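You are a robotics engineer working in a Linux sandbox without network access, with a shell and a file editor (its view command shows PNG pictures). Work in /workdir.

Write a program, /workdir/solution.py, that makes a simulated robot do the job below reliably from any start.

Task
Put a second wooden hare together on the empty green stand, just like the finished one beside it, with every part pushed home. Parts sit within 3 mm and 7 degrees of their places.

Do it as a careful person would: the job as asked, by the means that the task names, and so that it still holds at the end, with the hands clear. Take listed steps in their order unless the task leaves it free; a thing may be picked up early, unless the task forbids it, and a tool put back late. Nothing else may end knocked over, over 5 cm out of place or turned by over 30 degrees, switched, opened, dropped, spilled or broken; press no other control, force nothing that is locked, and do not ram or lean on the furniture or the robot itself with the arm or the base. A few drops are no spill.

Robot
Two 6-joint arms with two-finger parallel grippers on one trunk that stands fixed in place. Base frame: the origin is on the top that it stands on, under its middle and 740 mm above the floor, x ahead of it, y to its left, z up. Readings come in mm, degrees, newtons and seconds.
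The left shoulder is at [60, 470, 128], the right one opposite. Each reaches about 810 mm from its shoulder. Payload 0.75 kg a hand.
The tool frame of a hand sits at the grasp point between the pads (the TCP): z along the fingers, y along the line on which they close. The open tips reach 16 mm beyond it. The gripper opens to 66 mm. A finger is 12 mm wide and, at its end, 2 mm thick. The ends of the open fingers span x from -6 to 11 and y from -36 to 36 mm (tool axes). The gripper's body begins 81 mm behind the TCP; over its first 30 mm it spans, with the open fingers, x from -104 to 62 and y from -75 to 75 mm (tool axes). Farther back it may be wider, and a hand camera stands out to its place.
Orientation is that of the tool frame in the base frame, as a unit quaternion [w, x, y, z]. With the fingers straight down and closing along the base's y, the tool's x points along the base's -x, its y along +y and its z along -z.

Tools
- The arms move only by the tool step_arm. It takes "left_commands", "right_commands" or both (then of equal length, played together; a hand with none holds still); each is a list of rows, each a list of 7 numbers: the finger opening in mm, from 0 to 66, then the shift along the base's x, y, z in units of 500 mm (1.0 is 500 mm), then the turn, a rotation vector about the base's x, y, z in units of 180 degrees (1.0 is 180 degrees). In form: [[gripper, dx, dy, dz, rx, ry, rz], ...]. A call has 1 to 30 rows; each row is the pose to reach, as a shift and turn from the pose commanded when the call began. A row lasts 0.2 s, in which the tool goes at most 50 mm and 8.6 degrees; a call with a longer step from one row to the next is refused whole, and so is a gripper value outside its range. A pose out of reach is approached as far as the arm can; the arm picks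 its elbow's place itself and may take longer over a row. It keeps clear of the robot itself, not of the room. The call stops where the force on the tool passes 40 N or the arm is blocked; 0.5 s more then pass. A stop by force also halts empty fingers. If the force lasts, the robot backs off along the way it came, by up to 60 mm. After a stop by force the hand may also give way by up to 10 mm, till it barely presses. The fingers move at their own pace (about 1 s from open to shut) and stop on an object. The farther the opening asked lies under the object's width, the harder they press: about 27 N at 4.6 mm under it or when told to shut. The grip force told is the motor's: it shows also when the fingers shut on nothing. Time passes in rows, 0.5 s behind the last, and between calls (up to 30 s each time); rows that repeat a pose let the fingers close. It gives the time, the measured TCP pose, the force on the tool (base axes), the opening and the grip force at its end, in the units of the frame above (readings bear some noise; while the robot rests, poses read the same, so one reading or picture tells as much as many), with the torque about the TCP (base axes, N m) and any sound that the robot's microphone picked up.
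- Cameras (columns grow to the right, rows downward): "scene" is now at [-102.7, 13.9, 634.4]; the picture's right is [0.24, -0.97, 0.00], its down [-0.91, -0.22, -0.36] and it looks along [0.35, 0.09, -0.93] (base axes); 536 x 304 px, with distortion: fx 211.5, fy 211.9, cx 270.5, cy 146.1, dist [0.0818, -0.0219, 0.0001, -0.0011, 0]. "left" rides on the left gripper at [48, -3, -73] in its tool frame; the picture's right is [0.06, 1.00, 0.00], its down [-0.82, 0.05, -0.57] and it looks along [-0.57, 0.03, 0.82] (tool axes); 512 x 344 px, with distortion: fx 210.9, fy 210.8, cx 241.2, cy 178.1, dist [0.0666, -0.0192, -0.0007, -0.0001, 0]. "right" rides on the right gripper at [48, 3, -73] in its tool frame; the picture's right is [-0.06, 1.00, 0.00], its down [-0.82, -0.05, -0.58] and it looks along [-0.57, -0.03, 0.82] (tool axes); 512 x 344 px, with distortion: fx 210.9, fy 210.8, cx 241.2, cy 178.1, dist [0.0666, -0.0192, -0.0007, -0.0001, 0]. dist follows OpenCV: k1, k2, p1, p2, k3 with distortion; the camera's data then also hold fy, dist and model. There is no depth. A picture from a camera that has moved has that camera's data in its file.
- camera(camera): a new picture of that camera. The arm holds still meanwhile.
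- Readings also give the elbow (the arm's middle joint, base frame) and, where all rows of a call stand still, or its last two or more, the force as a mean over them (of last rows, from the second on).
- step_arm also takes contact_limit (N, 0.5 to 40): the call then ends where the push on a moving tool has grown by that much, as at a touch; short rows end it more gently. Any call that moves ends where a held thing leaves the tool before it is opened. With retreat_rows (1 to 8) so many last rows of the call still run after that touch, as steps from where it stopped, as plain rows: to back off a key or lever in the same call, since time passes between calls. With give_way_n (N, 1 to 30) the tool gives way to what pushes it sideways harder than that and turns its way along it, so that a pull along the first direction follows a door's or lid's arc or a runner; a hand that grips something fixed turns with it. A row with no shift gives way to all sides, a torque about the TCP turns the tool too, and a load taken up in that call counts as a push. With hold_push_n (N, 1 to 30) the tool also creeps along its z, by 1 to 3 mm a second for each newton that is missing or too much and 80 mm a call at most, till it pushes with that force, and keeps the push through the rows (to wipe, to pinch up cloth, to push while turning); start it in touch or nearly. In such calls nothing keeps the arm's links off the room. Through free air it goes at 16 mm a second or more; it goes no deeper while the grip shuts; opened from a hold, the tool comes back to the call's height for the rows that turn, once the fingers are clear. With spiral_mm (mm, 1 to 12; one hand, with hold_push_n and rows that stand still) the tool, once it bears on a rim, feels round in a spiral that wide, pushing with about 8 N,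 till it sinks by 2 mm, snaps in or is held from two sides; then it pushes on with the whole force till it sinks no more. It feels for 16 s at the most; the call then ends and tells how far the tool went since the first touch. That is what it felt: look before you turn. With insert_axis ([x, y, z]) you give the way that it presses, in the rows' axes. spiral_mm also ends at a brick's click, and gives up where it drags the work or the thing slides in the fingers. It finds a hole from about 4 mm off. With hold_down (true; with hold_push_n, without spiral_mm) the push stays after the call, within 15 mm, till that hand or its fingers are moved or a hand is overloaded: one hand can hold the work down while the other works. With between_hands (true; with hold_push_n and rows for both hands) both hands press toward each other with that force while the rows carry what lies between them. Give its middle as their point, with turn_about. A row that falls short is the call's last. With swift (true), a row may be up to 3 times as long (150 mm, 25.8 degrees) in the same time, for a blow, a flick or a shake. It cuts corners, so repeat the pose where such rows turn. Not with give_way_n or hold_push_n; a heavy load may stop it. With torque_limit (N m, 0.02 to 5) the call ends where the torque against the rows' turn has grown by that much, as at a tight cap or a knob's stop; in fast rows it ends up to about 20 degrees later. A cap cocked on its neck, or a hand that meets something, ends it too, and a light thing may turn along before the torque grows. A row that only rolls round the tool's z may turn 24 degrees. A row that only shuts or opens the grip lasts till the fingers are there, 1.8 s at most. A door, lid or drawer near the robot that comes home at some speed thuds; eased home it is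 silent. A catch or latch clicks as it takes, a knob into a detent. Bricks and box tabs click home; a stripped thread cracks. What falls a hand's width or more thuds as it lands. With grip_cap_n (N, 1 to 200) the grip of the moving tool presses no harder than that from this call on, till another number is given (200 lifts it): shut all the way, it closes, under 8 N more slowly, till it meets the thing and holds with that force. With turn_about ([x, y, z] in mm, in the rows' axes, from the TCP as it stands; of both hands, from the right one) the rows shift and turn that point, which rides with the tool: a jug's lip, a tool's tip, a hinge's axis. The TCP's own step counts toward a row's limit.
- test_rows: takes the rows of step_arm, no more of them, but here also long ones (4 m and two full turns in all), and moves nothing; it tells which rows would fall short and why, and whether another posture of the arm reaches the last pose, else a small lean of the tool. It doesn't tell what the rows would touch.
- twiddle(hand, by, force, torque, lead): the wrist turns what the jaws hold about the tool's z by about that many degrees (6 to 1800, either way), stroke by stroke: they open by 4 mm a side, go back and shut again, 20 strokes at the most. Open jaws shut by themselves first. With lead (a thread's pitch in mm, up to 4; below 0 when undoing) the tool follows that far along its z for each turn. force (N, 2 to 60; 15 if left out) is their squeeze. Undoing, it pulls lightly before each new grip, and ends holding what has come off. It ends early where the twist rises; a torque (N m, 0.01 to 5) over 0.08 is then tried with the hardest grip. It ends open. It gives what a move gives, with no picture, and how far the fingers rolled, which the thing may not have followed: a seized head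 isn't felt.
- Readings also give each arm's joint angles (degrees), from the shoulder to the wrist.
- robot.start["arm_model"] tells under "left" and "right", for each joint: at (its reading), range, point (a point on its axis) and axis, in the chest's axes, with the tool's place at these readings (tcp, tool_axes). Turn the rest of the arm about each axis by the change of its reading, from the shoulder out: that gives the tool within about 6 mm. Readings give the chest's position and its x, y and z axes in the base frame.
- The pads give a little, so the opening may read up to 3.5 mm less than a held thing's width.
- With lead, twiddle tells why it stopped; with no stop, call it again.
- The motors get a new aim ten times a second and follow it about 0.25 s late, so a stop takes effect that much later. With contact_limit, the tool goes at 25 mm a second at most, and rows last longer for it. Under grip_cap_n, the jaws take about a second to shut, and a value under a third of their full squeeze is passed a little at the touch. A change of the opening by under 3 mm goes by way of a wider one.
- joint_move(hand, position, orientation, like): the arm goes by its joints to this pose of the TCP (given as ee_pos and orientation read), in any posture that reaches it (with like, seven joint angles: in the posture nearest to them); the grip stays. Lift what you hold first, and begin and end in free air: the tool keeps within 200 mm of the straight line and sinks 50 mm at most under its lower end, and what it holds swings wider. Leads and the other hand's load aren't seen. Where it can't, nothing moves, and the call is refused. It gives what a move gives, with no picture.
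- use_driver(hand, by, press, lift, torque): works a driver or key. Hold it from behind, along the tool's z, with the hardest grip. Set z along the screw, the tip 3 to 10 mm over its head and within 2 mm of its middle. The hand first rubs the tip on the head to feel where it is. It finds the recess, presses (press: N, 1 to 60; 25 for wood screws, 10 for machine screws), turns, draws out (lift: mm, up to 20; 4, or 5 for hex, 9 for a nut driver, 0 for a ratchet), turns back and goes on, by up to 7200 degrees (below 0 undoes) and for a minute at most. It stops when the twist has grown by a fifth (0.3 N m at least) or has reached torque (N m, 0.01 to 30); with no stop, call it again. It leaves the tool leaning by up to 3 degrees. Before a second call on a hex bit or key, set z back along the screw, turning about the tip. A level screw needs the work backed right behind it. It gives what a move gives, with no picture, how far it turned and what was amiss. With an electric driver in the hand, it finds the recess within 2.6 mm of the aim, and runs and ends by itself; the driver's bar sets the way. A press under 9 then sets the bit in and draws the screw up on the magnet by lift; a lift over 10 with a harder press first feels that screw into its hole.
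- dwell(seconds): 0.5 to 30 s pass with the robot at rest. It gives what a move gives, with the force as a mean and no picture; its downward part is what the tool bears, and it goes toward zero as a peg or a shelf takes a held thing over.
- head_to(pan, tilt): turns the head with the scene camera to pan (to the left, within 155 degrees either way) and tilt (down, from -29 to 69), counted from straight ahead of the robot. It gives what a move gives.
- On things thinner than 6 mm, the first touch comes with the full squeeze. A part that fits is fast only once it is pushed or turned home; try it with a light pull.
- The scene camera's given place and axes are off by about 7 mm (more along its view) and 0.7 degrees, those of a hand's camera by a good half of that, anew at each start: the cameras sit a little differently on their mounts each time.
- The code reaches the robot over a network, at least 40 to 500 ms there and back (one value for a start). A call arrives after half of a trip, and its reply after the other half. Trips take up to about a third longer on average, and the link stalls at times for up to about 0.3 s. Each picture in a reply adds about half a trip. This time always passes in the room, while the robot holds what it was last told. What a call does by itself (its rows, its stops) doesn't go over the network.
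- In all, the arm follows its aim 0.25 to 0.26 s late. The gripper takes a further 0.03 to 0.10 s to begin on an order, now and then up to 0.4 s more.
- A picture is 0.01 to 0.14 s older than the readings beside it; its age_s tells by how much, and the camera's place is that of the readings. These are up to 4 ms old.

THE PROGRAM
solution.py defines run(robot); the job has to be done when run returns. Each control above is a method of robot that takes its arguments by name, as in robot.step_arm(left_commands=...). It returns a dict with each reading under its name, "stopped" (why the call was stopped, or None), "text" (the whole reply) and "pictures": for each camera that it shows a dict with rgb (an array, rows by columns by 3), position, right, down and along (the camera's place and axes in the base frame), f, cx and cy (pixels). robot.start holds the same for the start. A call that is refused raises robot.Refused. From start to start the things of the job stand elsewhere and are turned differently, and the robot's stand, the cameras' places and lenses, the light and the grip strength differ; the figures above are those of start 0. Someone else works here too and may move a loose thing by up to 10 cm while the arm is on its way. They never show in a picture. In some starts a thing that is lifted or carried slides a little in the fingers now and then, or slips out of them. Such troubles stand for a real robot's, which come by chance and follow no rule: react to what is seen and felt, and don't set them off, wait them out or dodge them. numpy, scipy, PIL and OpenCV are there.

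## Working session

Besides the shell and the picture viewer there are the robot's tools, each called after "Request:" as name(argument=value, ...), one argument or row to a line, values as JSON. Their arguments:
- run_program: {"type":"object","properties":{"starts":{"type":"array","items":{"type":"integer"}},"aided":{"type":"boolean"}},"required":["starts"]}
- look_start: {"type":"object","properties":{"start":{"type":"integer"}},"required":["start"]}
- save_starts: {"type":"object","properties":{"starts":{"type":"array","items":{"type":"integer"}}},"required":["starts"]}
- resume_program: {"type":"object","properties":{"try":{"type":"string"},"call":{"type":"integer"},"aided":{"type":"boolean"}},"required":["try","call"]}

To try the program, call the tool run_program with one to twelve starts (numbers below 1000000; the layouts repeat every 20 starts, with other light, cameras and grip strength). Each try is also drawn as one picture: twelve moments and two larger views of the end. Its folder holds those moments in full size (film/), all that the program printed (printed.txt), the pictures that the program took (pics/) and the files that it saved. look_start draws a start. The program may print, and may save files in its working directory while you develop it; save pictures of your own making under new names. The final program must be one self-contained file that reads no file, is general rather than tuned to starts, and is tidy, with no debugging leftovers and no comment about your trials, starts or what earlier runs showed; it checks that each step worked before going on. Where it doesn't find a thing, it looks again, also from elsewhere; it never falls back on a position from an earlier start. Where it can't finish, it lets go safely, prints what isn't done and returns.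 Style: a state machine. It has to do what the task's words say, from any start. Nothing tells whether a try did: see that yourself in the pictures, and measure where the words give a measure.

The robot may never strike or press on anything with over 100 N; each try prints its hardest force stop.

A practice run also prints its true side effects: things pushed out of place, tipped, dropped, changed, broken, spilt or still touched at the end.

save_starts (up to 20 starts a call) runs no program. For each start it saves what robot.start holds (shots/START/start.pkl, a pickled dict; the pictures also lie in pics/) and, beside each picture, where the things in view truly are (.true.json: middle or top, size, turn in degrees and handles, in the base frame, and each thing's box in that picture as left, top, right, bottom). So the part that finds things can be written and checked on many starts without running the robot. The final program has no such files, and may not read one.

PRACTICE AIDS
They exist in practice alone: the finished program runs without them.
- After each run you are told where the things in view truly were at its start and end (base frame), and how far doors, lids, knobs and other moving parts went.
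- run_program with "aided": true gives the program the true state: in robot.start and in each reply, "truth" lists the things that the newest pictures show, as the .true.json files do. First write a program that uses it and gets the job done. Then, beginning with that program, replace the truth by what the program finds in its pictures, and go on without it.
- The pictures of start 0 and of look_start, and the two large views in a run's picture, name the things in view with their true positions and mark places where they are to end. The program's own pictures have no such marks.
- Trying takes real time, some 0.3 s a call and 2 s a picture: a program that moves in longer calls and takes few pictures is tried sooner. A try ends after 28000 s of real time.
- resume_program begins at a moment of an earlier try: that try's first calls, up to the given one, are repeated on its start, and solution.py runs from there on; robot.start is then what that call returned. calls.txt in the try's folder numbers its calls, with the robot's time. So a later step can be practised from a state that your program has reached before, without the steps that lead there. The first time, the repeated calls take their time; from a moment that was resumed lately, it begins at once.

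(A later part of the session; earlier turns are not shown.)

```bash
cd /workdir/src; cat e_arm.py f_room.py
```

```text
# ---------------------------------------------------------------- arms

UPPER_ARM, FOREARM, HAND = np.array([59.55, 0, 300]), 300.0, 199.7
JOINT_RANGE = np.array([[-40, 125], [-55, 70], [2, 178], [-175, 175], [12, 126], [-175, 175]], float)
TOOL_TO_HAND = shift(2.9, 0, 16.5)
MAX_OPENING = 66.0


class Blocked(Exception):
    """A move did not get where it was meant to."""


class Arm:
    """One arm: its kinematics, its calibration, and moves that make up for the play of its joints."""

    def __init__(self, robot, side):
        self.robot, self.side = robot, side
        self.sign = 1.0 if side == "right" else -1.0
        self.shoulder = np.add(robot.start["chest position"], robot.start["arm_model"][side]["point"][1])
        self.offsets = np.zeros(6)
        self.lag, self.looseness = np.zeros(6), np.ones(6)
        self.strain = np.zeros(3)
        self.grip = MAX_OPENING
        self.read(robot.start)
        self.nominal_mount = inverse(self.tool(self.joints)) @ Picture(robot.start["pictures"][side]).pose
        self.mount = self.nominal_mount
        self.camera_to_hand = inverse(self.mount) @ TOOL_TO_HAND
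        self.rest = self.joints_for(shift(330, -430 * self.sign, 270) @ DOWN)
        self.tint = BOARD_TINT
        self.load = None

    def read(self, reply):
        w, x, y, z = reply[self.side + "_orientation"]
        tool = frame(Rotation.from_quat([x, y, z, w]).as_matrix(), reply[self.side + "_ee_pos"])
        told = np.delete(reply[self.side + "_joint angles"], 2)
        joints = self.solve(tool)
        self.joints = joints if np.all(np.abs(joints - told) < 2) else told
        self.opening = reply[self.side + "_gripper_width"]
        self.force = np.array(reply.get(self.side + "_mean force", reply[self.side + "_force"]))
        self.reply = reply

    def links(self, joints):
        """Elbow, wrist and tool frame at these joint angles."""
        waist = shift(*self.shoulder) @ turn(Z, self.sign * joints[0])
        elbow = waist @ turn(Y, joints[1]) @ shift(*UPPER_ARM) @ turn(Y, joints[2] - 90)
        wrist = elbow @ shift(FOREARM) @ turn(X, self.sign * joints[3]) @ turn(Y, joints[4])
        return elbow, wrist, wrist @ turn(X, self.sign * joints[5]) @ shift(HAND) @ turn(Y, 90)

    def tool(self, joints):
        return self.links(joints)[2]

    def solve(self, tool):
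        """Joint angles for a tool frame; nan where it is out of reach."""
        wrist = tool[:3, 3] - HAND * tool[:3, 2] - self.shoulder
        upper = norm(UPPER_ARM)
        cosine = (wrist @ wrist - upper ** 2 - FOREARM ** 2) / (2 * upper * FOREARM)
        if abs(cosine) > 1:
            return np.full(6, np.nan)
        bend = np.arccos(cosine)
        lean = np.arctan2(norm(wrist[:2]), wrist[2]) - np.arctan2(FOREARM * np.sin(bend), upper + FOREARM * cosine)
        crank = np.arctan2(UPPER_ARM[0], UPPER_ARM[2])
        waist, shoulder, elbow = np.degrees([np.arctan2(wrist[1], wrist[0]), lean - crank, bend + crank])
        m = (turn(Z, waist) @ turn(Y, shoulder + elbow - 90)).T[:3, :3] @ (tool @ turn(Y, -90))[:3, :3]
        roll, pitch, spin = np.degrees([np.arctan2(m[1, 0], -m[2, 0]), np.arccos(np.clip(m[0, 0], -1, 1)),
                                        np.arctan2(m[0, 1], m[0, 2])])
        return np.array([self.sign * waist, shoulder, elbow, self.sign * roll, pitch, self.sign * spin])

    def camera_at(self, joints):
        return self.tool(joints + self.offsets) @ self.mount

    def hand_at(self, joints):
        return self.camera_at(joints) @ self.camera_to_hand

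    @property
    def hand(self):
        return self.hand_at(self.joints)

    def joints_for(self, hand):
        return self.solve(hand @ inverse(self.mount @ self.camera_to_hand)) - self.offsets

    def slack(self, joints):
        """Degrees to the nearest joint limit; negative where the posture is out of reach."""
        if np.isnan(joints).any():
            return -1.0
        stretched = joints[2] - 25
        return min(np.min(joints - JOINT_RANGE[:, 0]), np.min(JOINT_RANGE[:, 1] - joints), stretched)

    def levers(self, joints):
        """How far the upper arm and the forearm reach out."""
        shoulder, elbow = np.radians(np.cumsum(joints[1:3]))
        return UPPER_ARM @ [np.cos(shoulder), 0, np.sin(shoulder)], FOREARM * np.sin(elbow)

    def sag(self, joints):
        """By how much each joint sinks from its command under the arm's weight."""
        upper, fore = self.levers(joints)
        return np.array([0, 0.0031 * upper + 0.0017 * fore, 0.0015 * fore, 0, 0, 0])

    def play(self, joints):
        """By how much each joint trails its command; the shoulder's grows with its load."""
        return self.looseness * [0.12, np.clip(0.1 + 0.0016 * sum(self.levers(joints)), 0.4, 0.95), 0.4, 0.2, 0.22, 0.15]

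    def gauge(self):
        """Measures the play of the shoulder and the elbow by rocking them to and fro."""
        swing, lost = np.array([0, -2.8, 2.2, 0, 0, 0]), []
        for sign in (1, -1, 1, -1, 1):
            before = self.joints
            step = difference(self.tool(before + sign * swing), self.tool(before))
            self.call([step / 2, step, step])
            lost.append(np.abs(swing) - np.abs(self.joints - before))
        self.looseness[1:3] *= 0.92 * (np.mean(lost[1:], 0) / 2 / self.play(self.joints))[1:3].clip(0.4, 1.4)
        self.lag = np.where(swing, np.sign(swing) * self.play(self.joints), self.lag)

    def call(self, rows, **options):
        rows = [[float(self.grip), *map(float, np.r_[row[:3] / 500, row[3:] / 180])] for row in rows]
        try:
            reply = self.robot.step_arm(**{self.side + "_commands": rows}, **options)
        except self.robot.Refused as refusal:
            raise Blocked(str(refusal)) from refusal
        self.read(reply)
        if self.load and self.opening < 0.6 * self.load.width:
            raise Blocked(f"the {self.load.kind.name} slipped out of the fingers")
        return reply

    def follow(self, path, pace=45.0, settle=0):
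        """Runs through a list of joint angles, pace mm a row at most, and stays at the last for some rows."""
        aims = [self.joints + self.lag - self.sag(self.joints)]
        for last, joints in zip([self.joints, *path], path):
            self.lag = np.where(np.abs(joints - last) > 0.03, np.sign(joints - last) * self.play(joints), self.lag)
            aims.append(joints + self.lag - self.sag(joints))
        rows = []
        for last, aim in zip(aims, aims[1:]):
            count = 1
            while True:
                poses = [self.tool(last + (aim - last) * k / count) for k in range(count + 1)]
                steps = np.array([difference(b, a) for a, b in zip(poses, poses[1:])])
                excess = max(norm(steps[:, :3]).max() / pace, norm(steps[:, 3:]).max() / 8.2)
                if excess <= 1:
                    break
                count = max(count + 1, int(count * excess))
            rows += poses[1:]
        origin, rows = self.tool(aims[0]), rows + rows[-1:] * settle
        while rows:
            now, rows = rows[:21], rows[21:]
            stopped = self.call([difference(row, origin) for row in now])["stopped"]
            if stopped:
                self.lag = np.zeros(6)
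                raise Blocked(stopped)
            origin = now[-1]

    def line(self, hand, step=8.0):
        """Joint angles along the straight line from here to a pose of the hand."""
        start = self.hand
        change = difference(hand, start)
        count = int(max(norm(change[:3]) / step, norm(change[3:]) / 6)) + 1
        path = [self.joints_for(nudge(start, change * (k + 1) / count)) for k in range(count)]
        if np.isnan(path).any():
            raise Blocked("out of reach")
        return path

    def glide(self, hand, pace=15.0):
        self.follow(self.line(hand, min(pace, 8)), pace, 1)

    def correct(self, hand, point, spread):
        """One small move of a point of the hand toward where it should be.

        Every joint that moves adds some scatter, and one that turns back through its play adds more,
        so only those are moved that are worth it.
        """
        here, before = self.hand, self.joints
        error = difference(hand, here, point) / spread
        effect = np.array([difference(self.hand_at(before + 0.1 * e), here, point) / 0.1 / spread for e in np.eye(6)]).T
        options, backlash = [], 0.05 + 0.25 * self.play(before)
        for moved in map(np.array, product((True, False), repeat=6)):
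            columns, step = effect[:, moved], np.zeros(6)
            step[moved] = np.linalg.solve(columns.T @ columns + 0.02 * np.eye(moved.sum()), columns.T @ error)
            scatter = moved * np.where(step * self.lag > 0, 0.02, backlash)
            options.append((np.sum((error - effect @ step) ** 2) + np.sum((effect * scatter) ** 2), step))
        step = min(options, key=itemgetter(0))[1]
        if step.any():
            self.follow([before + step])

    def creep(self, hand, way, point=(0, 0, 0), stride=2.0, push=3.5, spread=0.4):
        """Inches along a way toward a pose of the hand, keeping a point of it on that line.

        A hand that is held up only pushes straight on, till it is push mm behind its orders. Returns the distance left.
        """
        def remaining():
            return difference(hand, self.hand, point)[:3] @ way

        spread = np.r_[spread + 0.3 * np.abs(way), 0.8, 0.8, 0.8]
        behind, left = 0.0, remaining()
        for _ in range(int(max(left, 0) / stride + push) + 7):
            bearing = self.force @ way < -3.5
            if left < 0.7 or behind > (push if bearing else push + 4):
                break
            step = min(left, stride)
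            self.correct(shift(*step * way) @ self.hand if behind > 1 else shift(*(step - left) * way) @ hand, point, spread)
            done, left = left - remaining(), remaining()
            behind = behind + step - done if done < 0.6 * step else behind / 3
        self.strain = self.strain + behind * way
        return left

    def relax(self):
        """Takes back the orders that the hand could not follow, so that it stops pressing."""
        strain, self.strain = self.strain, np.zeros(3)
        if norm(strain) > 1:
            self.call([np.r_[-strain, 0, 0, 0]])
        height = self.hand[2, 3]
        for _ in range(6):
            if self.force[2] > 4.5 and self.hand[2, 3] < height + 0.6:
                self.call([np.r_[2.5 * Z, 0, 0, 0]])

        self.grip = float(np.clip(opening, 0, MAX_OPENING))
        self.call([np.zeros(6)])

    def shapes(self, joints=None, opening=None):
        """The hand, the forearm and what the hand holds, as they would be at these joint angles."""
        joints = self.joints if joints is None else joints
        elbow, _, tool = self.links(joints + self.offsets)
        hand = tool @ self.mount @ self.camera_to_hand
        held = [(self.load.kind.shape, hand @ self.load.in_hand)] if self.load else []
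        return hand_shapes(hand, self.opening if opening is None else opening) + [(FOREARM_SHAPE, elbow)] + held

    def look(self):
        """Takes a picture, whose pose also tells where the joints have settled."""
        picture = Picture(self.robot.camera(camera=self.side)["pictures"][self.side], self.tint)
        settled = self.solve(picture.pose @ inverse(self.nominal_mount)) - self.joints
        if np.all(np.abs(settled) < 2):
            self.joints = self.joints + settled
        picture.arm, picture.joints, picture.opening = self, self.joints, self.opening
        return self.place(picture)

    def place(self, picture):
        """Gives one of this arm's pictures its pose according to the calibration."""
        picture.pose = self.camera_at(picture.joints)
        picture.riders = hand_shapes(self.camera_to_hand, picture.opening)[:2]
        return picture

    def viewpoint(self, target, azimuth, elevation, distance, squint=27):
        """The pose of the hand whose camera sees a point so many degrees off the fingers' direction."""
        hand = turn(Z, azimuth) @ turn(Y, elevation + squint - 90) @ DOWN
        eye = target - distance * (turn(Z, azimuth) @ turn(Y, elevation))[:3, 0]
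        return shift(*(eye - (hand @ inverse(self.camera_to_hand))[:3, 3])) @ hand

    def find_fingers(self, pictures):
        """Measures how the camera sits on the hand, from the open fingers in its pictures."""
        view = copy.copy(pictures[0])
        view.pose, view.riders = np.eye(4), []
        view.image = np.mean([picture.image for picture in pictures], 0)
        view.paints = np.broadcast_to(np.uint8(255 / (1 + (view.image.mean(2) / 105) ** 6)), view.paints.shape)
        ends, roots = fingers(round(view.opening, 1))
        pose = inverse(self.nominal_mount) @ TOOL_TO_HAND
        pose = shortlist([view], ends, [shift(z=depth) @ pose for depth in range(-20, 21, 2)], grid(16, 1.5), 1)[0]
        for reaches in ((8, 6, 4), (4, 3, 2, 2)):
            pose = fit([view], ends, pose, stiffness((4, 4, 4, 0.2, 0.2, 0.2)), [(roots, pose)], reaches).pose
        self.camera_to_hand = pose
        self.mount = TOOL_TO_HAND @ inverse(pose)


def calibrate(arms, sightings, stand):
    """Finds joint offsets and camera mounts under which all sightings show the stand in one place.

    A sighting is an arm, its joint angles, the stand's pose in its camera, and a weighting matrix.
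    """
    seats = [TOOL_TO_HAND @ inverse(arm.camera_to_hand) for arm in arms]
    spread = np.r_[np.tile([1, 1, 1, 2.5, 1.5, 2, 1.5, 1.5, 1.5, 0.4, 0.4, 0.4], len(arms)), 10, 10, 3]

    def misfit(values):
        for arm, seat, own in zip(arms, seats, values[:-3].reshape(-1, 12)):
            arm.offsets, arm.mount = own[:6], nudge(seat, own[6:], inverse(seat)[:3, 3])
        pose = nudge(stand, np.r_[values[-3:-1], 0, 0, 0, values[-1]])
        errors = [weight @ difference(arm.camera_at(joints) @ seen, pose, STAND.middle)
                  for arm, joints, seen, weight in sightings]
        return np.concatenate([*errors, values / spread])

    values = least_squares(misfit, np.zeros(len(spread)), loss="soft_l1", xtol=1e-4).x
    misfit(values)
    return nudge(stand, np.r_[values[-3:-1], 0, 0, 0, values[-1]])
# ---------------------------------------------------------------- the room

# The table, and the space behind and beside the robot, which the arms stay out of.
BOUNDS = Shape([(piece, OAK) for piece in (
    box(-900, 900, -1200, 1200, -50, 0), box(-900, -230, -1200, 1200, 0, 900),
    box(-900, 900, 620, 1200, 0, 150), box(-900, 900, -1200, -620, 0, 150))])
BOUNDS.skin = np.zeros((0, 3))
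# Views of a point: elevation, distance beyond the one that is wished for, and squint.
LOOKOUTS = [(30, 0, 27), (45, 0, 27), (60, 10, 27), (30, 35, 27), (45, 40, 27), (60, 50, 27), (75, 40, 27), (60, 110, 27),
            (80, 120, 27), *product((20, 32), (20, 50, 80, 120), (12,)), (45, 80, 12), (45, 120, 12)]


@dataclass(eq=False)
class Part:
    kind: Kind
    pose: np.ndarray                # where it lies
    certainty: np.ndarray           # information matrix of that pose
    engaged: bool = False           # whether it sits in a slot or on a peg
    in_hand: np.ndarray = None      # while it is held: its pose in the hand's frame,
    width: float = 0.0              # and the opening of the fingers

    @property
    def middle(self):
        return carry(self.pose, self.kind.shape.middle)


class Room:
    """What is known to stand where, and the ways that keep clear of it."""

    def __init__(self, arms):
        self.arms = arms
        self.stand = self.board = self.model = None
        self.loose, self.unknown = [], []
        self.fitted, self.hare = [], STAND

    def set_fitted(self, fitted):
        self.fitted, self.hare = fitted, assembly(fitted)

    def free_seats(self, kind):
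        return [number for number in range(len(kind.seats)) if (kind, number) not in self.fitted]

    def missing(self):
        """The kinds of which a part is needed but not yet found."""
        return [kind for kind in KINDS if sum(part.kind is kind for part in self.loose) < len(self.free_seats(kind))]

    def floor(self):
        return [(BOUNDS, np.eye(4))] + [(BOARD, self.board)] * (self.board is not None)

    def things(self, without=None):
        standing = [(self.hare, self.stand), (FINISHED_HARE, self.model)]
        standing += [(part.kind.shape, part.pose) for part in self.loose if part is not without and part.in_hand is None]
        return [thing for thing in standing if thing[1] is not None]

    def other(self, arm):
        return self.arms[self.arms[0] is arm]

    def fixtures(self):
        return [(TRUNK, np.eye(4))] + [(ARM_BASE, shift(*arm.shoulder[:2])) for arm in self.arms]

    def obstacles(self, without=None):
        unknown = [(UNKNOWN_PART, shift(*spot[:2])) for spot in self.unknown]
        return self.floor() + self.things(without) + self.fixtures() + unknown

    def support(self, points):
        """Height of the table, the board or the stand under each point."""
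        def over(shape, pose):
            return (np.abs(carry(inverse(pose), points)[..., :2]) < shape.high[:2]).all(-1)

        return np.maximum(over(BOARD, self.board) * BOARD_TOP, over(STAND, self.stand) * STAND_TOP)

    def laid(self, shape, pose):
        """A pose raised or lowered till the shape touches what is under it."""
        points = carry(pose, shape.skin)
        return shift(z=(self.support(points) - points[:, 2]).max()) @ pose

    def route(self, arm, goal, margin):
        """Postures that lead to the goal clear of everything, or None."""
        def raised(joints, height):
            hand = arm.hand_at(joints)
            inward = unit(np.r_[(arm.shoulder - hand[:3, 3])[:2], 0])
            for pull in range(0, 200, 20):
                lifted = arm.joints_for(shift(*(height * Z + pull * inward)) @ hand)
                if lifted[2] > 30:
                    lifted[5] = joints[5] if abs(lifted[5] - joints[5]) > 90 else lifted[5]
                    return lifted.clip(JOINT_RANGE[:, 0] + 3, JOINT_RANGE[:, 1] - 3)
            return joints

        def clear(a, b):
            sweep = np.abs(b - a) @ [9, 8, 7, 4, 4, 2]
            for share in np.random.default_rng(0).permutation(np.linspace(0, 1, int(sweep / 20) + 2)):
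                shapes = arm.shapes(a + (b - a) * share, opening)
                need = min(margin, *(gap + norm(difference(shapes[0][1], hand)[:3]) / 8 for hand, gap in ends))
                if clearance(shapes, obstacles, need) < need:
                    return False
            return True

        opening = max(arm.opening, arm.grip)
        obstacles = self.obstacles() + self.other(arm).shapes()
        ends = [(arm.hand_at(joints), clearance(arm.shapes(joints, opening), obstacles) - 2) for joints in (arm.joints, goal)]
        if ends[1][1] < -4:
            return None
        if clear(arm.joints, goal):
            return [goal]
        heights = (0, 40, 80, 130, 190, 250)
        ups = {h: raised(arm.joints, h) if h else arm.joints for h in heights}
        downs = {h: raised(goal, h) if h else goal for h in heights}
        can_rise = lru_cache(None)(lambda h: not h or clear(arm.joints, ups[h]))
        can_sink = lru_cache(None)(lambda h: not h or clear(downs[h], goal))
        for up, down in sorted(product(heights, heights), key=sum)[1:]:
            if can_rise(up) and can_sink(down) and clear(ups[up], downs[down]):
                return [ups[up]] * (up > 0) + [downs[down]] * (down > 0) + [goal]
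        chance = np.random.default_rng(0)
        for _ in range(100):
            via = arm.joints + (goal - arm.joints) * chance.random(6) + chance.normal([0, -12, -12, 0, 0, 0], 12)
            if arm.slack(via) > 3 and clear(arm.joints, via) and clear(via, goal):
                return [via, goal]
        return None

    def go(self, arm, goal, *margins):
        """Brings an arm to a posture, keeping the first of these margins that it can."""
        routes = (self.route(arm, goal, margin) for margin in margins if arm.slack(goal) > 0)
        route = next(filter(None, routes), None)
        if route is None:
            raise Blocked("no clear way")
        arm.follow(route, settle=2)
        if norm(difference(arm.hand, arm.hand_at(goal))[:3]) > 25:
            raise Blocked("the arm fell short")

    def park(self, arm):
        if np.abs(arm.joints - arm.rest).max() > 4:
            self.go(arm, arm.rest, 30, 18, 10, 4)

    def park_both(self):
        """Parks the arms, first the one that has a wide way out."""
        for arm in sorted(self.arms, key=lambda arm: (self.route(arm, arm.rest, 30) is None, -arm.hand[2, 3])):
            self.park(arm)

    def travel(self, arm, hand, margin=18.0):
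        """Parks the other arm and brings this one to a pose of the hand."""
        self.park(self.other(arm))
        self.go(arm, arm.joints_for(hand), margin, 0.6 * margin)

    def hidden(self, point, eye, others):
        """Whether one of these things stands between an eye and a point."""
        for shape, pose in others:
            back = inverse(pose)
            if any(ray_depth(piece, carry(back, eye), carry(back, [point]))[0] < 0.9 for piece in shape.pieces):
                return True
        return False

    def lookouts(self, arms, point, eyes, others, distance, elevation, busy=()):
        """Arms and postures for a close look at a point: first those that add most to the views from these eyes."""
        options, obstacles = [], self.obstacles() + list(busy)
        for arm, azimuth, (slope, extra, squint) in product(arms, range(0, 360, 20), LOOKOUTS):
            hand = arm.viewpoint(point, azimuth, slope, distance + extra, squint)
            joints, eye = arm.joints_for(hand), carry(hand, inverse(arm.camera_to_hand)[:3, 3])
            if arm.slack(joints) > 5:
                apart = [angle_between(eye - point, earlier - point) for earlier in eyes]
                apart = min([70] + apart + [180 - angle for angle in apart])
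                cost = extra / 30 + abs(slope - elevation) / 25 - apart / 12 + np.abs(joints - arm.joints).max() / 120
                options.append((cost, arm, joints, eye))
        for _, arm, joints, eye in sorted(options, key=itemgetter(0)):
            if not self.hidden(point, eye, others) and clearance(arm.shapes(joints, MAX_OPENING), obstacles, 18) >= 18:
                yield arm, joints
```

```bash
cd /workdir/src; cat g_planner.py; cat ../dev/hooks.py ../dev/x3.py
```

```text
# ---------------------------------------------------------------- choosing grasps

APPROACH = 45.0
HOVER = 20.0
DETOUR = 8.0


def cheapest(options, bound, cost, limit=np.inf):
    """The least cost under limit and its option, given a quick lower bound of the cost."""
    best = np.inf, None
    for least, option in sorted(((bound(*option), option) for option in options), key=itemgetter(0)):
        if least >= min(limit, best[0]):
            break
        price = cost(*option)
        if price < min(limit, best[0]):
            best = price, option
    return best


class Planner:
    """Works out how to take up one part and where to bring it: to a seat, or to a spot for a new grip."""

    def __init__(self, room, part, spots, setbacks):
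        self.room, self.part, self.kind, self.setbacks = room, part, part.kind, setbacks
        self.obstacles = room.obstacles(part)
        self.holds = list(product(room.arms, self.kind.grasps))
        self.targets = [(number, spin) for number in room.free_seats(self.kind) for spin in spins(self.kind.turns)]
        self.stopovers = [(room.laid(self.kind.shape, shift(*spot) @ spin @ resting(self.kind.shape, up)), cost)
                          for up, cost in self.kind.rests if np.isfinite(cost) for spot in spots for spin in spins(12)]
        for name in ("taking", "seat_bound", "seating", "onward_bound", "onward"):
            setattr(self, name, lru_cache(None)(getattr(self, name)))

    def awkwardness(self, arm, hand, *more):
        """The cost of having the hand at these poses, which lie close together; inf where it cannot be."""
        if hand[2, 2] > -0.4:
            return np.inf
        postures = [arm.joints_for(pose) for pose in (hand, *more)]
        slack = min(arm.slack(joints) for joints in postures)
        if slack < 3 or np.ptp(postures, axis=0).max() > 90:
            return np.inf
        misses = [difference(hand, tried) / [30, 30, 30, 20, 20, 20] for which, tried in self.setbacks if which is arm]
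        return max(0, 1 - slack / 20) * 2 + sum(8 * np.exp(-miss @ miss) for miss in misses)

    def tightness(self, arm, hand, opening, obstacles):
        """The cost of coming to a pose along the fingers, between these things."""
        as_read = hand @ inverse(arm.tool(arm.joints_for(hand)) @ TOOL_TO_HAND)
        floor, gap = clearance(hand_shapes(hand, opening), obstacles[:2], 2), 8.0
        for back in (0, 15, APPROACH):
            shapes = arm.shapes(arm.joints_for(hand @ shift(z=-back)), opening)[:4]
            gap = min(gap, clearance(shapes[:1], obstacles[2:], 8), clearance(shapes[1:], obstacles, 14) - 6,
                      clearance(shapes, [(TRUNK, as_read)], 8))
        return np.inf if min(gap, floor) < -2 else (1 - gap / 8) ** 2 * 4 + max(0, 1 - floor) * 4

    def handling(self, arm, grasp, pose):
        """The cost and the finger opening for taking the part from a pose, or for leaving it there."""
        hand = pose @ grasp.hand
        cost = self.awkwardness(arm, hand, hand @ shift(z=-APPROACH), shift(z=30) @ hand)
        best = np.inf, 0
        for spare, extra in ((18, 0), (11, 0.6), (7, 1.5)) if np.isfinite(cost) else ():
            if best[0] > extra:
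                opening = min(grasp.width + spare, MAX_OPENING)
                best = min(best, (self.tightness(arm, hand, opening, self.obstacles) + extra, opening))
        return cost + best[0], best[1]

    def taking(self, arm, grasp):
        return self.handling(arm, grasp, self.part.pose)

    def seated(self, number, spin):
        return self.room.stand @ self.kind.seats[number] @ spin

    def fitting(self, arm, grasp, pose):
        """The cost of bringing the part into this seated pose."""
        hand = pose @ grasp.hand
        hover = pose @ shift(*-(self.kind.travel + HOVER) * self.kind.way) @ grasp.hand
        cost = self.awkwardness(arm, hand, hover, hand @ shift(z=-APPROACH))
        if np.isinf(cost):
            return cost
        hare = [(self.room.hare, self.room.stand)]
        shut, opened = hand_shapes(hand, grasp.width), hand_shapes(hand, grasp.width + 5)
        gap = min(clearance([shut[0], opened[0]], hare, 2), clearance(opened[1:], hare, 8) - 5)
        others = [thing for thing in self.obstacles if thing[0] is not self.room.hare]
        return cost + self.tightness(arm, hand, grasp.width + 5, others) + (np.inf if gap < -1 else max(0, 1 - gap) * 3)

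    def seat_bound(self, arm, grasp):
        return min(self.awkwardness(arm, self.seated(*target) @ grasp.hand) for target in self.targets)

    def seating(self, arm, grasp):
        """The cost of the best seat for this grasp, and that seat's number and spin."""
        return cheapest(self.targets, lambda *target: self.awkwardness(arm, self.seated(*target) @ grasp.hand),
                        lambda *target: self.fitting(arm, grasp, self.seated(*target)))

    def direct_bound(self, arm, grasp, pose):
        seat = self.seat_bound(arm, grasp)
        return seat if np.isinf(seat) else seat + grasp.cost + self.awkwardness(arm, pose @ grasp.hand)

    def direct(self, pose):
        """The cost of the best way from a pose straight to a seat, and its arm and grasp."""
        def cost(arm, grasp):
            seat = self.seating(arm, grasp)[0]
            return seat if np.isinf(seat) else seat + grasp.cost + self.handling(arm, grasp, pose)[0]

        return cheapest(self.holds, lambda arm, grasp: self.direct_bound(arm, grasp, pose), cost)

    def unfinished(self, stop):
        """The cost of a stopover that will take yet another one."""
        return 40 + angle_between(self.stopovers[stop][0][:3, 2], Z) / 10

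    def onward_bound(self, stop):
        return min(self.unfinished(stop), *(self.direct_bound(*hold, self.stopovers[stop][0]) for hold in self.holds))

    def onward(self, stop):
        return min(self.unfinished(stop), self.direct(self.stopovers[stop][0])[0])

    def detour(self, holds, limit):
        """The cost of the best way over a stopover for holds (arm, grasp, cost so far), and the hold and the stop."""
        def bound(arm, grasp, spent, stop):
            pose, risk = self.stopovers[stop]
            cost = spent + DETOUR + risk + self.awkwardness(arm, pose @ grasp.hand)
            return cost + self.onward_bound(stop) if cost < limit else np.inf

        def cost(arm, grasp, spent, stop):
            pose, risk = self.stopovers[stop]
            cost = spent + DETOUR + risk + self.handling(arm, grasp, pose)[0]
            return cost + self.onward(stop) if cost < limit else np.inf

        return cheapest([(*hold, stop) for hold in holds for stop in range(len(self.stopovers))], bound, cost, limit)

    def first_grip(self):
        """The arm, the grasp and the opening with which to take up the part, or None."""
        cost, hold = self.direct(self.part.pose)
        if cost > DETOUR + 2:
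            holds = [(arm, grasp, grasp.cost / 2 + self.taking(arm, grasp)[0]) for arm, grasp in self.holds]
            holds = sorted((hold for hold in holds if np.isfinite(hold[2])), key=itemgetter(2))
            hold = self.detour(holds[:40], cost)[1] or hold
        return hold and (*hold[:2], self.taking(*hold[:2])[1])

    def destination(self, arm, planned, may_fit):
        """For the part as it sits in this hand: a seat's number and spin, or else a pose to set it down in."""
        grasp = Grasp(inverse(self.part.in_hand), self.part.width, 0)
        if norm(difference(grasp.hand, planned.hand) / [4, 4, 4, 8, 8, 8]) < 1:
            grasp = planned
        cost, target = self.seating(arm, grasp) if may_fit else (np.inf, None)
        choice = self.detour([(arm, grasp, 0)], cost)[1] if cost > DETOUR + 4 else None
        return (None, self.stopovers[choice[-1]][0]) if choice else (target, None)
# ================= dev hooks
import pickle, time, traceback
np.set_printoptions(suppress=True,linewidth=220,precision=2)
LOG=open('log.txt','w'); SAVED=[]; NCALL=[0]; FITS=[]; EXTRA={}; T0=time.process_time()
def log(*a): print(f'[{NCALL[0]}]',*a,file=LOG,flush=True)
def pstr(T): return f'{np.round(T[:3,3],1)} h{heading(T):.1f} t{angle_between(T[:3,2],Z):.1f}'
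class Spy:
    def __init__(s,robot): s._r=robot; s.start=robot.start; s.Refused=robot.Refused; s.truth=None; s.camera_name='start'; s.time=0
    def __getattr__(s,name):
        def f(**k):
            if NCALL[0]>CAP[0]: raise SystemError('call cap')
            r=getattr(s._r,name)(**k); NCALL[0]+=1
            if name=='step_arm': MOVES.append((NCALL[0],k,{a:b for a,b in r.items() if a not in('text','pictures','truth')}))
            s.time=r.get('time',s.time)
            if r.get('stopped'): log('   STOPPED',r['stopped'])
            if any(w in r.get('text','') for w in ('sound','click','thud','heard')): log('   SOUND',r['text'][-120:].replace('\n','|'))
            if name=='camera': s.truth=r.get('truth'); s.camera_name=k['camera']
            return r
        return f
_init=Picture.__init__
def init(self,data,*a,**k):
    _init(self,data,*a,**k); self.index=len(SAVED); self.side=SPY[0].camera_name
    SAVED.append(dict(rgb=cv2.imencode('.png',data['rgb'])[1],focus=self.focus,centre=self.centre,lens=self.lens,joints=None,opening=None,side=self.side,call=NCALL[0],pose=self.pose,truth=SPY[0].truth,hand=None))
Picture.__init__=init
_place=Arm.place
def place(self,p):
    _place(self,p); SAVED[p.index].update(joints=p.joints,opening=p.opening,pose=p.pose,hand=p.pose@self.camera_to_hand); return p
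Arm.place=place
SPY=[]; MOVES=[]; CAP=[1050]
NAMES={'hare feet':FEET,'hare body':BODY,'hare arm':ARM,'bow collar':COLLAR,'hare head':HEAD,'hare ear':EAR,'peg egg':EGG}
def dump(room):
    pickle.dump(dict(pics=SAVED,moves=MOVES,start={a:b for a,b in SPY[0].start.items() if a!='pictures'},fits=FITS,cal={a.side:(a.offsets,a.mount,a.camera_to_hand) for a in room.arms},board=room.board,stand=room.stand,model=room.model,**EXTRA),open('dump.pkl','wb'))
    import resource; log('cpu',time.process_time()-T0,'rss',resource.getrusage(0).ru_maxrss//1024)
_overview=Finder.overview
def overview(self,*a,**k):
    p=_overview(self,*a,**k); SAVED[p.index].update(pose=p.pose); return p
Finder.overview=overview
def note(tag,name,pose,pics,score=0,count=0):
    FITS.append(dict(tag=tag,name=name,pose=pose,score=score,count=count,pics=[p.index for p in pics],call=NCALL[0]))
def shape_name(shape):
    for k in KINDS:
        if shape is k.shape: return k.name
    if shape is STAND: return 'stand'
    if shape is BOARD: return 'board'
    if shape is FINISHED_HARE: return 'model'
    return getattr(shape,'label',None)
_assembly=assembly
def assembly(fitted):
    s=_assembly(fitted); s.label=tuple((k.name,n) for k,n in fitted); return s
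LAST={}; Idx=namedtuple('Idx','index')
_fit_together=fit_together
def fit_together(pictures,guesses,*a,**k):
    R=_fit_together(pictures,guesses,*a,**k)
    for r,g in zip(R,guesses): LAST[id(r.pose)]=(r,g[0],[Idx(p.index) for p in pictures])
    while len(LAST)>200: LAST.pop(next(iter(LAST)))
    return R
def wrap(cls,name,after=None,before=None):
    f=getattr(cls,name)
    def g(self,*a,**k):
        b=before(self,*a,**k) if before else None
        t=time.process_time(); r=f(self,*a,**k)
        if after: after(self,r,b,time.process_time()-t,*a,**k)
        return r
    g.__name__=name; setattr(cls,name,g)
def scored(tag,pose):
    e=LAST.get(id(pose))
    if not e: return '-'
    r,shape,pics=e; note(tag,shape_name(shape),r.pose,pics,r.score,r.count); return f'{r.score:.2f}/{r.count} pic{[p.index for p in pics]}'
_best_fit=best_fit; BEST=[]
def best_fit(*a,**k):
    r=_best_fit(*a,**k); BEST.append(r); del BEST[:-3]; return r
def state_log(name):
    def before(job,*a,**k):
        log(f'== {name} t={job.room.arms[0].robot.time:.0f} cpu={time.process_time()-T0:.0f}',job.part.kind.name if job.part and name not in('choose','review','finish') else '')
    def after(job,r,b,dt,*a,**k):
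        if name=='survey' and job.room.stand is not None: log('  stand',pstr(job.room.stand),'board',pstr(job.room.board),'model',pstr(job.room.model),[a.offsets for a in job.room.arms],'loose',[a.looseness[1:3] for a in job.room.arms])
        if name=='choose' and r==job.pick: log('  ->',job.part.kind.name,pstr(job.part.pose),job.arm.side,'w',job.grasp.width,'open',job.arm.grip,'cost',round(job.grasp.cost,1),round(job.planner.taking(job.arm,job.grasp)[0],1),'z',(job.part.pose@job.grasp.hand)[:3,2])
        if name=='carry': log('  ->',job.target and (job.target[0],round(heading(job.target[1]))),job.seat is not None and pstr(job.seat))
    wrap(Job,name,after,before)
for n in 'survey choose pick carry set_down let_go approach line_up enter push_home check examine press review recover finish'.split(): state_log(n)
wrap(Finder,'identify',lambda s,r,b,dt,pics,kind,pt: log('   identify',kind.name,'at',np.round(pt),pstr(r.pose),scored('id',r.pose),f'{dt:.1f}s'))
wrap(Finder,'identify_propped',lambda s,r,b,dt,pics,kind,pt: log('   identify propped',kind.name,pstr(r.pose),scored('idp',r.pose),r.score>0,f'{dt:.1f}s'))
wrap(Finder,'inspect',lambda s,r,b,dt,pt,kinds: log('  inspect',r))
wrap(Finder,'take_stock',lambda s,r,b,dt: log('  stock pic',r.index,'lost',[(p.kind.name,np.round(p.middle)) for p in b if p not in s.room.loose],'missing',[k.name for k in s.room.missing()]),lambda s:list(s.room.loose))
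wrap(Finder,'see_loose',lambda s,r,b,dt,arm,part: log(f'   loose {r>FAINT}',difference(part.pose,b,part.kind.shape.middle),scored('loose',BEST[-1].pose)),lambda s,arm,part:part.pose)
def held_after(s,r,b,dt,pics,part):
    note('held',part.kind.name,part.pose,pics)
    fs=[e[0] for e in list(LAST.values())[-40:] if e[1] is part.kind.shape and [p.index for p in e[2]]==[p.index for p in pics]]
    log('   held',difference(part.in_hand,b,part.kind.shape.middle),' '.join(f'{f.score:.2f}/{f.count}' for f in fs),f'pic{[p.index for p in pics]} w{pics[-1].opening:.1f} {dt:.1f}s')
wrap(Finder,'see_held',held_after,lambda s,pics,part:part.in_hand)
wrap(Finder,'see_peg',lambda s,r,b,dt,pics,egg,o: log(f'   peg {heading(inverse(b)@egg.pose):.1f} {BEST[-1].score:.2f}/{BEST[-1].count} now {(heading(egg.pose)+45)%90-45:.1f} true',[(t['yaw']+45)%90-45 for t in SPY[0].truth or [] if t['name']=='peg egg']),lambda s,pics,egg,o:egg.pose)
wrap(Finder,'find_hare',lambda s,r,b,dt,pic,o: log('   hare',*((difference(r,b),scored('hare',r)) if r is not None else (False,pic.index)),f'{dt:.1f}s'),lambda s,pic,o:s.room.stand)
def agree_after(s,r,b,dt,pics,others=()):
    for p in r:
        d=SAVED[p.index]; d.update(pose=p.pose,hand=p.pose@p.arm.camera_to_hand)
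        if p.bystanders: d['holder']=(p.bystanders[0][1],s.room.other(p.arm).opening)
        for f in FITS[-8:]:
            if f['tag']=='hare' and f['pics']==[p.index]: f['pose']=s.room.stand
wrap(Finder,'agree',agree_after)
def seat_after(s,r,b,dt,arm,w,n):
    (base,bs,pics),(held,hs,_)=list(LAST.values())[-2:]
    note('base',shape_name(bs),base.pose,pics,base.score,base.count); note('held',shape_name(hs),held.pose,pics,held.score,held.count)
    log(f'   joint base {base.score:.2f}/{base.count}',difference(r,s.room.stand@arm.load.kind.seats[n]),f'held {held.score:.2f}/{held.count} {dt:.1f}s')
wrap(Finder,'see_seat',seat_after)
wrap(Finder,'post_watcher',lambda s,r,b,dt,arm,pt,*a: log('   watcher',r and (np.round(r.camera_at(r.joints)[:3,3]-pt),'own',np.round(arm.camera_at(arm.joints)[:3,3]-pt)),f'{dt:.1f}s'))
wrap(Finder,'judge',lambda s,r,b,dt,pics,kind,n: log('   judge',kind.name,n,f'out {r[1]:.2f}',scored('judge',r[0].pose),f'{dt:.1f}s'))
wrap(Job,'sight',lambda j,r,b,dt: log(f'  sight out {r[0]:.2f} aside {r[1]} turn {rotation_vector(inverse(j.seat)@j.part.pose)}'))
wrap(Arm,'creep',lambda a,r,b,dt,*x,**k: log(f'   creep left {r:.1f} strain {a.strain} calls {NCALL[0]-b} F {a.force}'),lambda a,*x,**k:NCALL[0])
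wrap(Arm,'set_grip',lambda a,r,b,dt,o: log(f'   grip {o:.1f} -> {a.opening:.1f}'))
wrap(Room,'go',lambda s,r,b,dt,arm,goal,*m: EXTRA.setdefault('go',[]).append(difference(arm.hand,arm.hand_at(goal))))
_print=print
def print(*a,**k):
    if k.get('file') is None: log('PRINT',*a)
    _print(*[str(x)[:150] for x in a] if k.get('file') is None else a,**k)
def run(robot):
    spy=Spy(robot); SPY.append(spy); job=Job(spy)
    try: job.run()
    except Exception: log(traceback.format_exc()); print('EXC',traceback.format_exc()[-300:])
    finally:
        for d in SAVED: d['tint']=job.finder.head_tint if d['side']=='scene' else job.room.arms[d['side']=='right'].tint
        dump(job.room)
```

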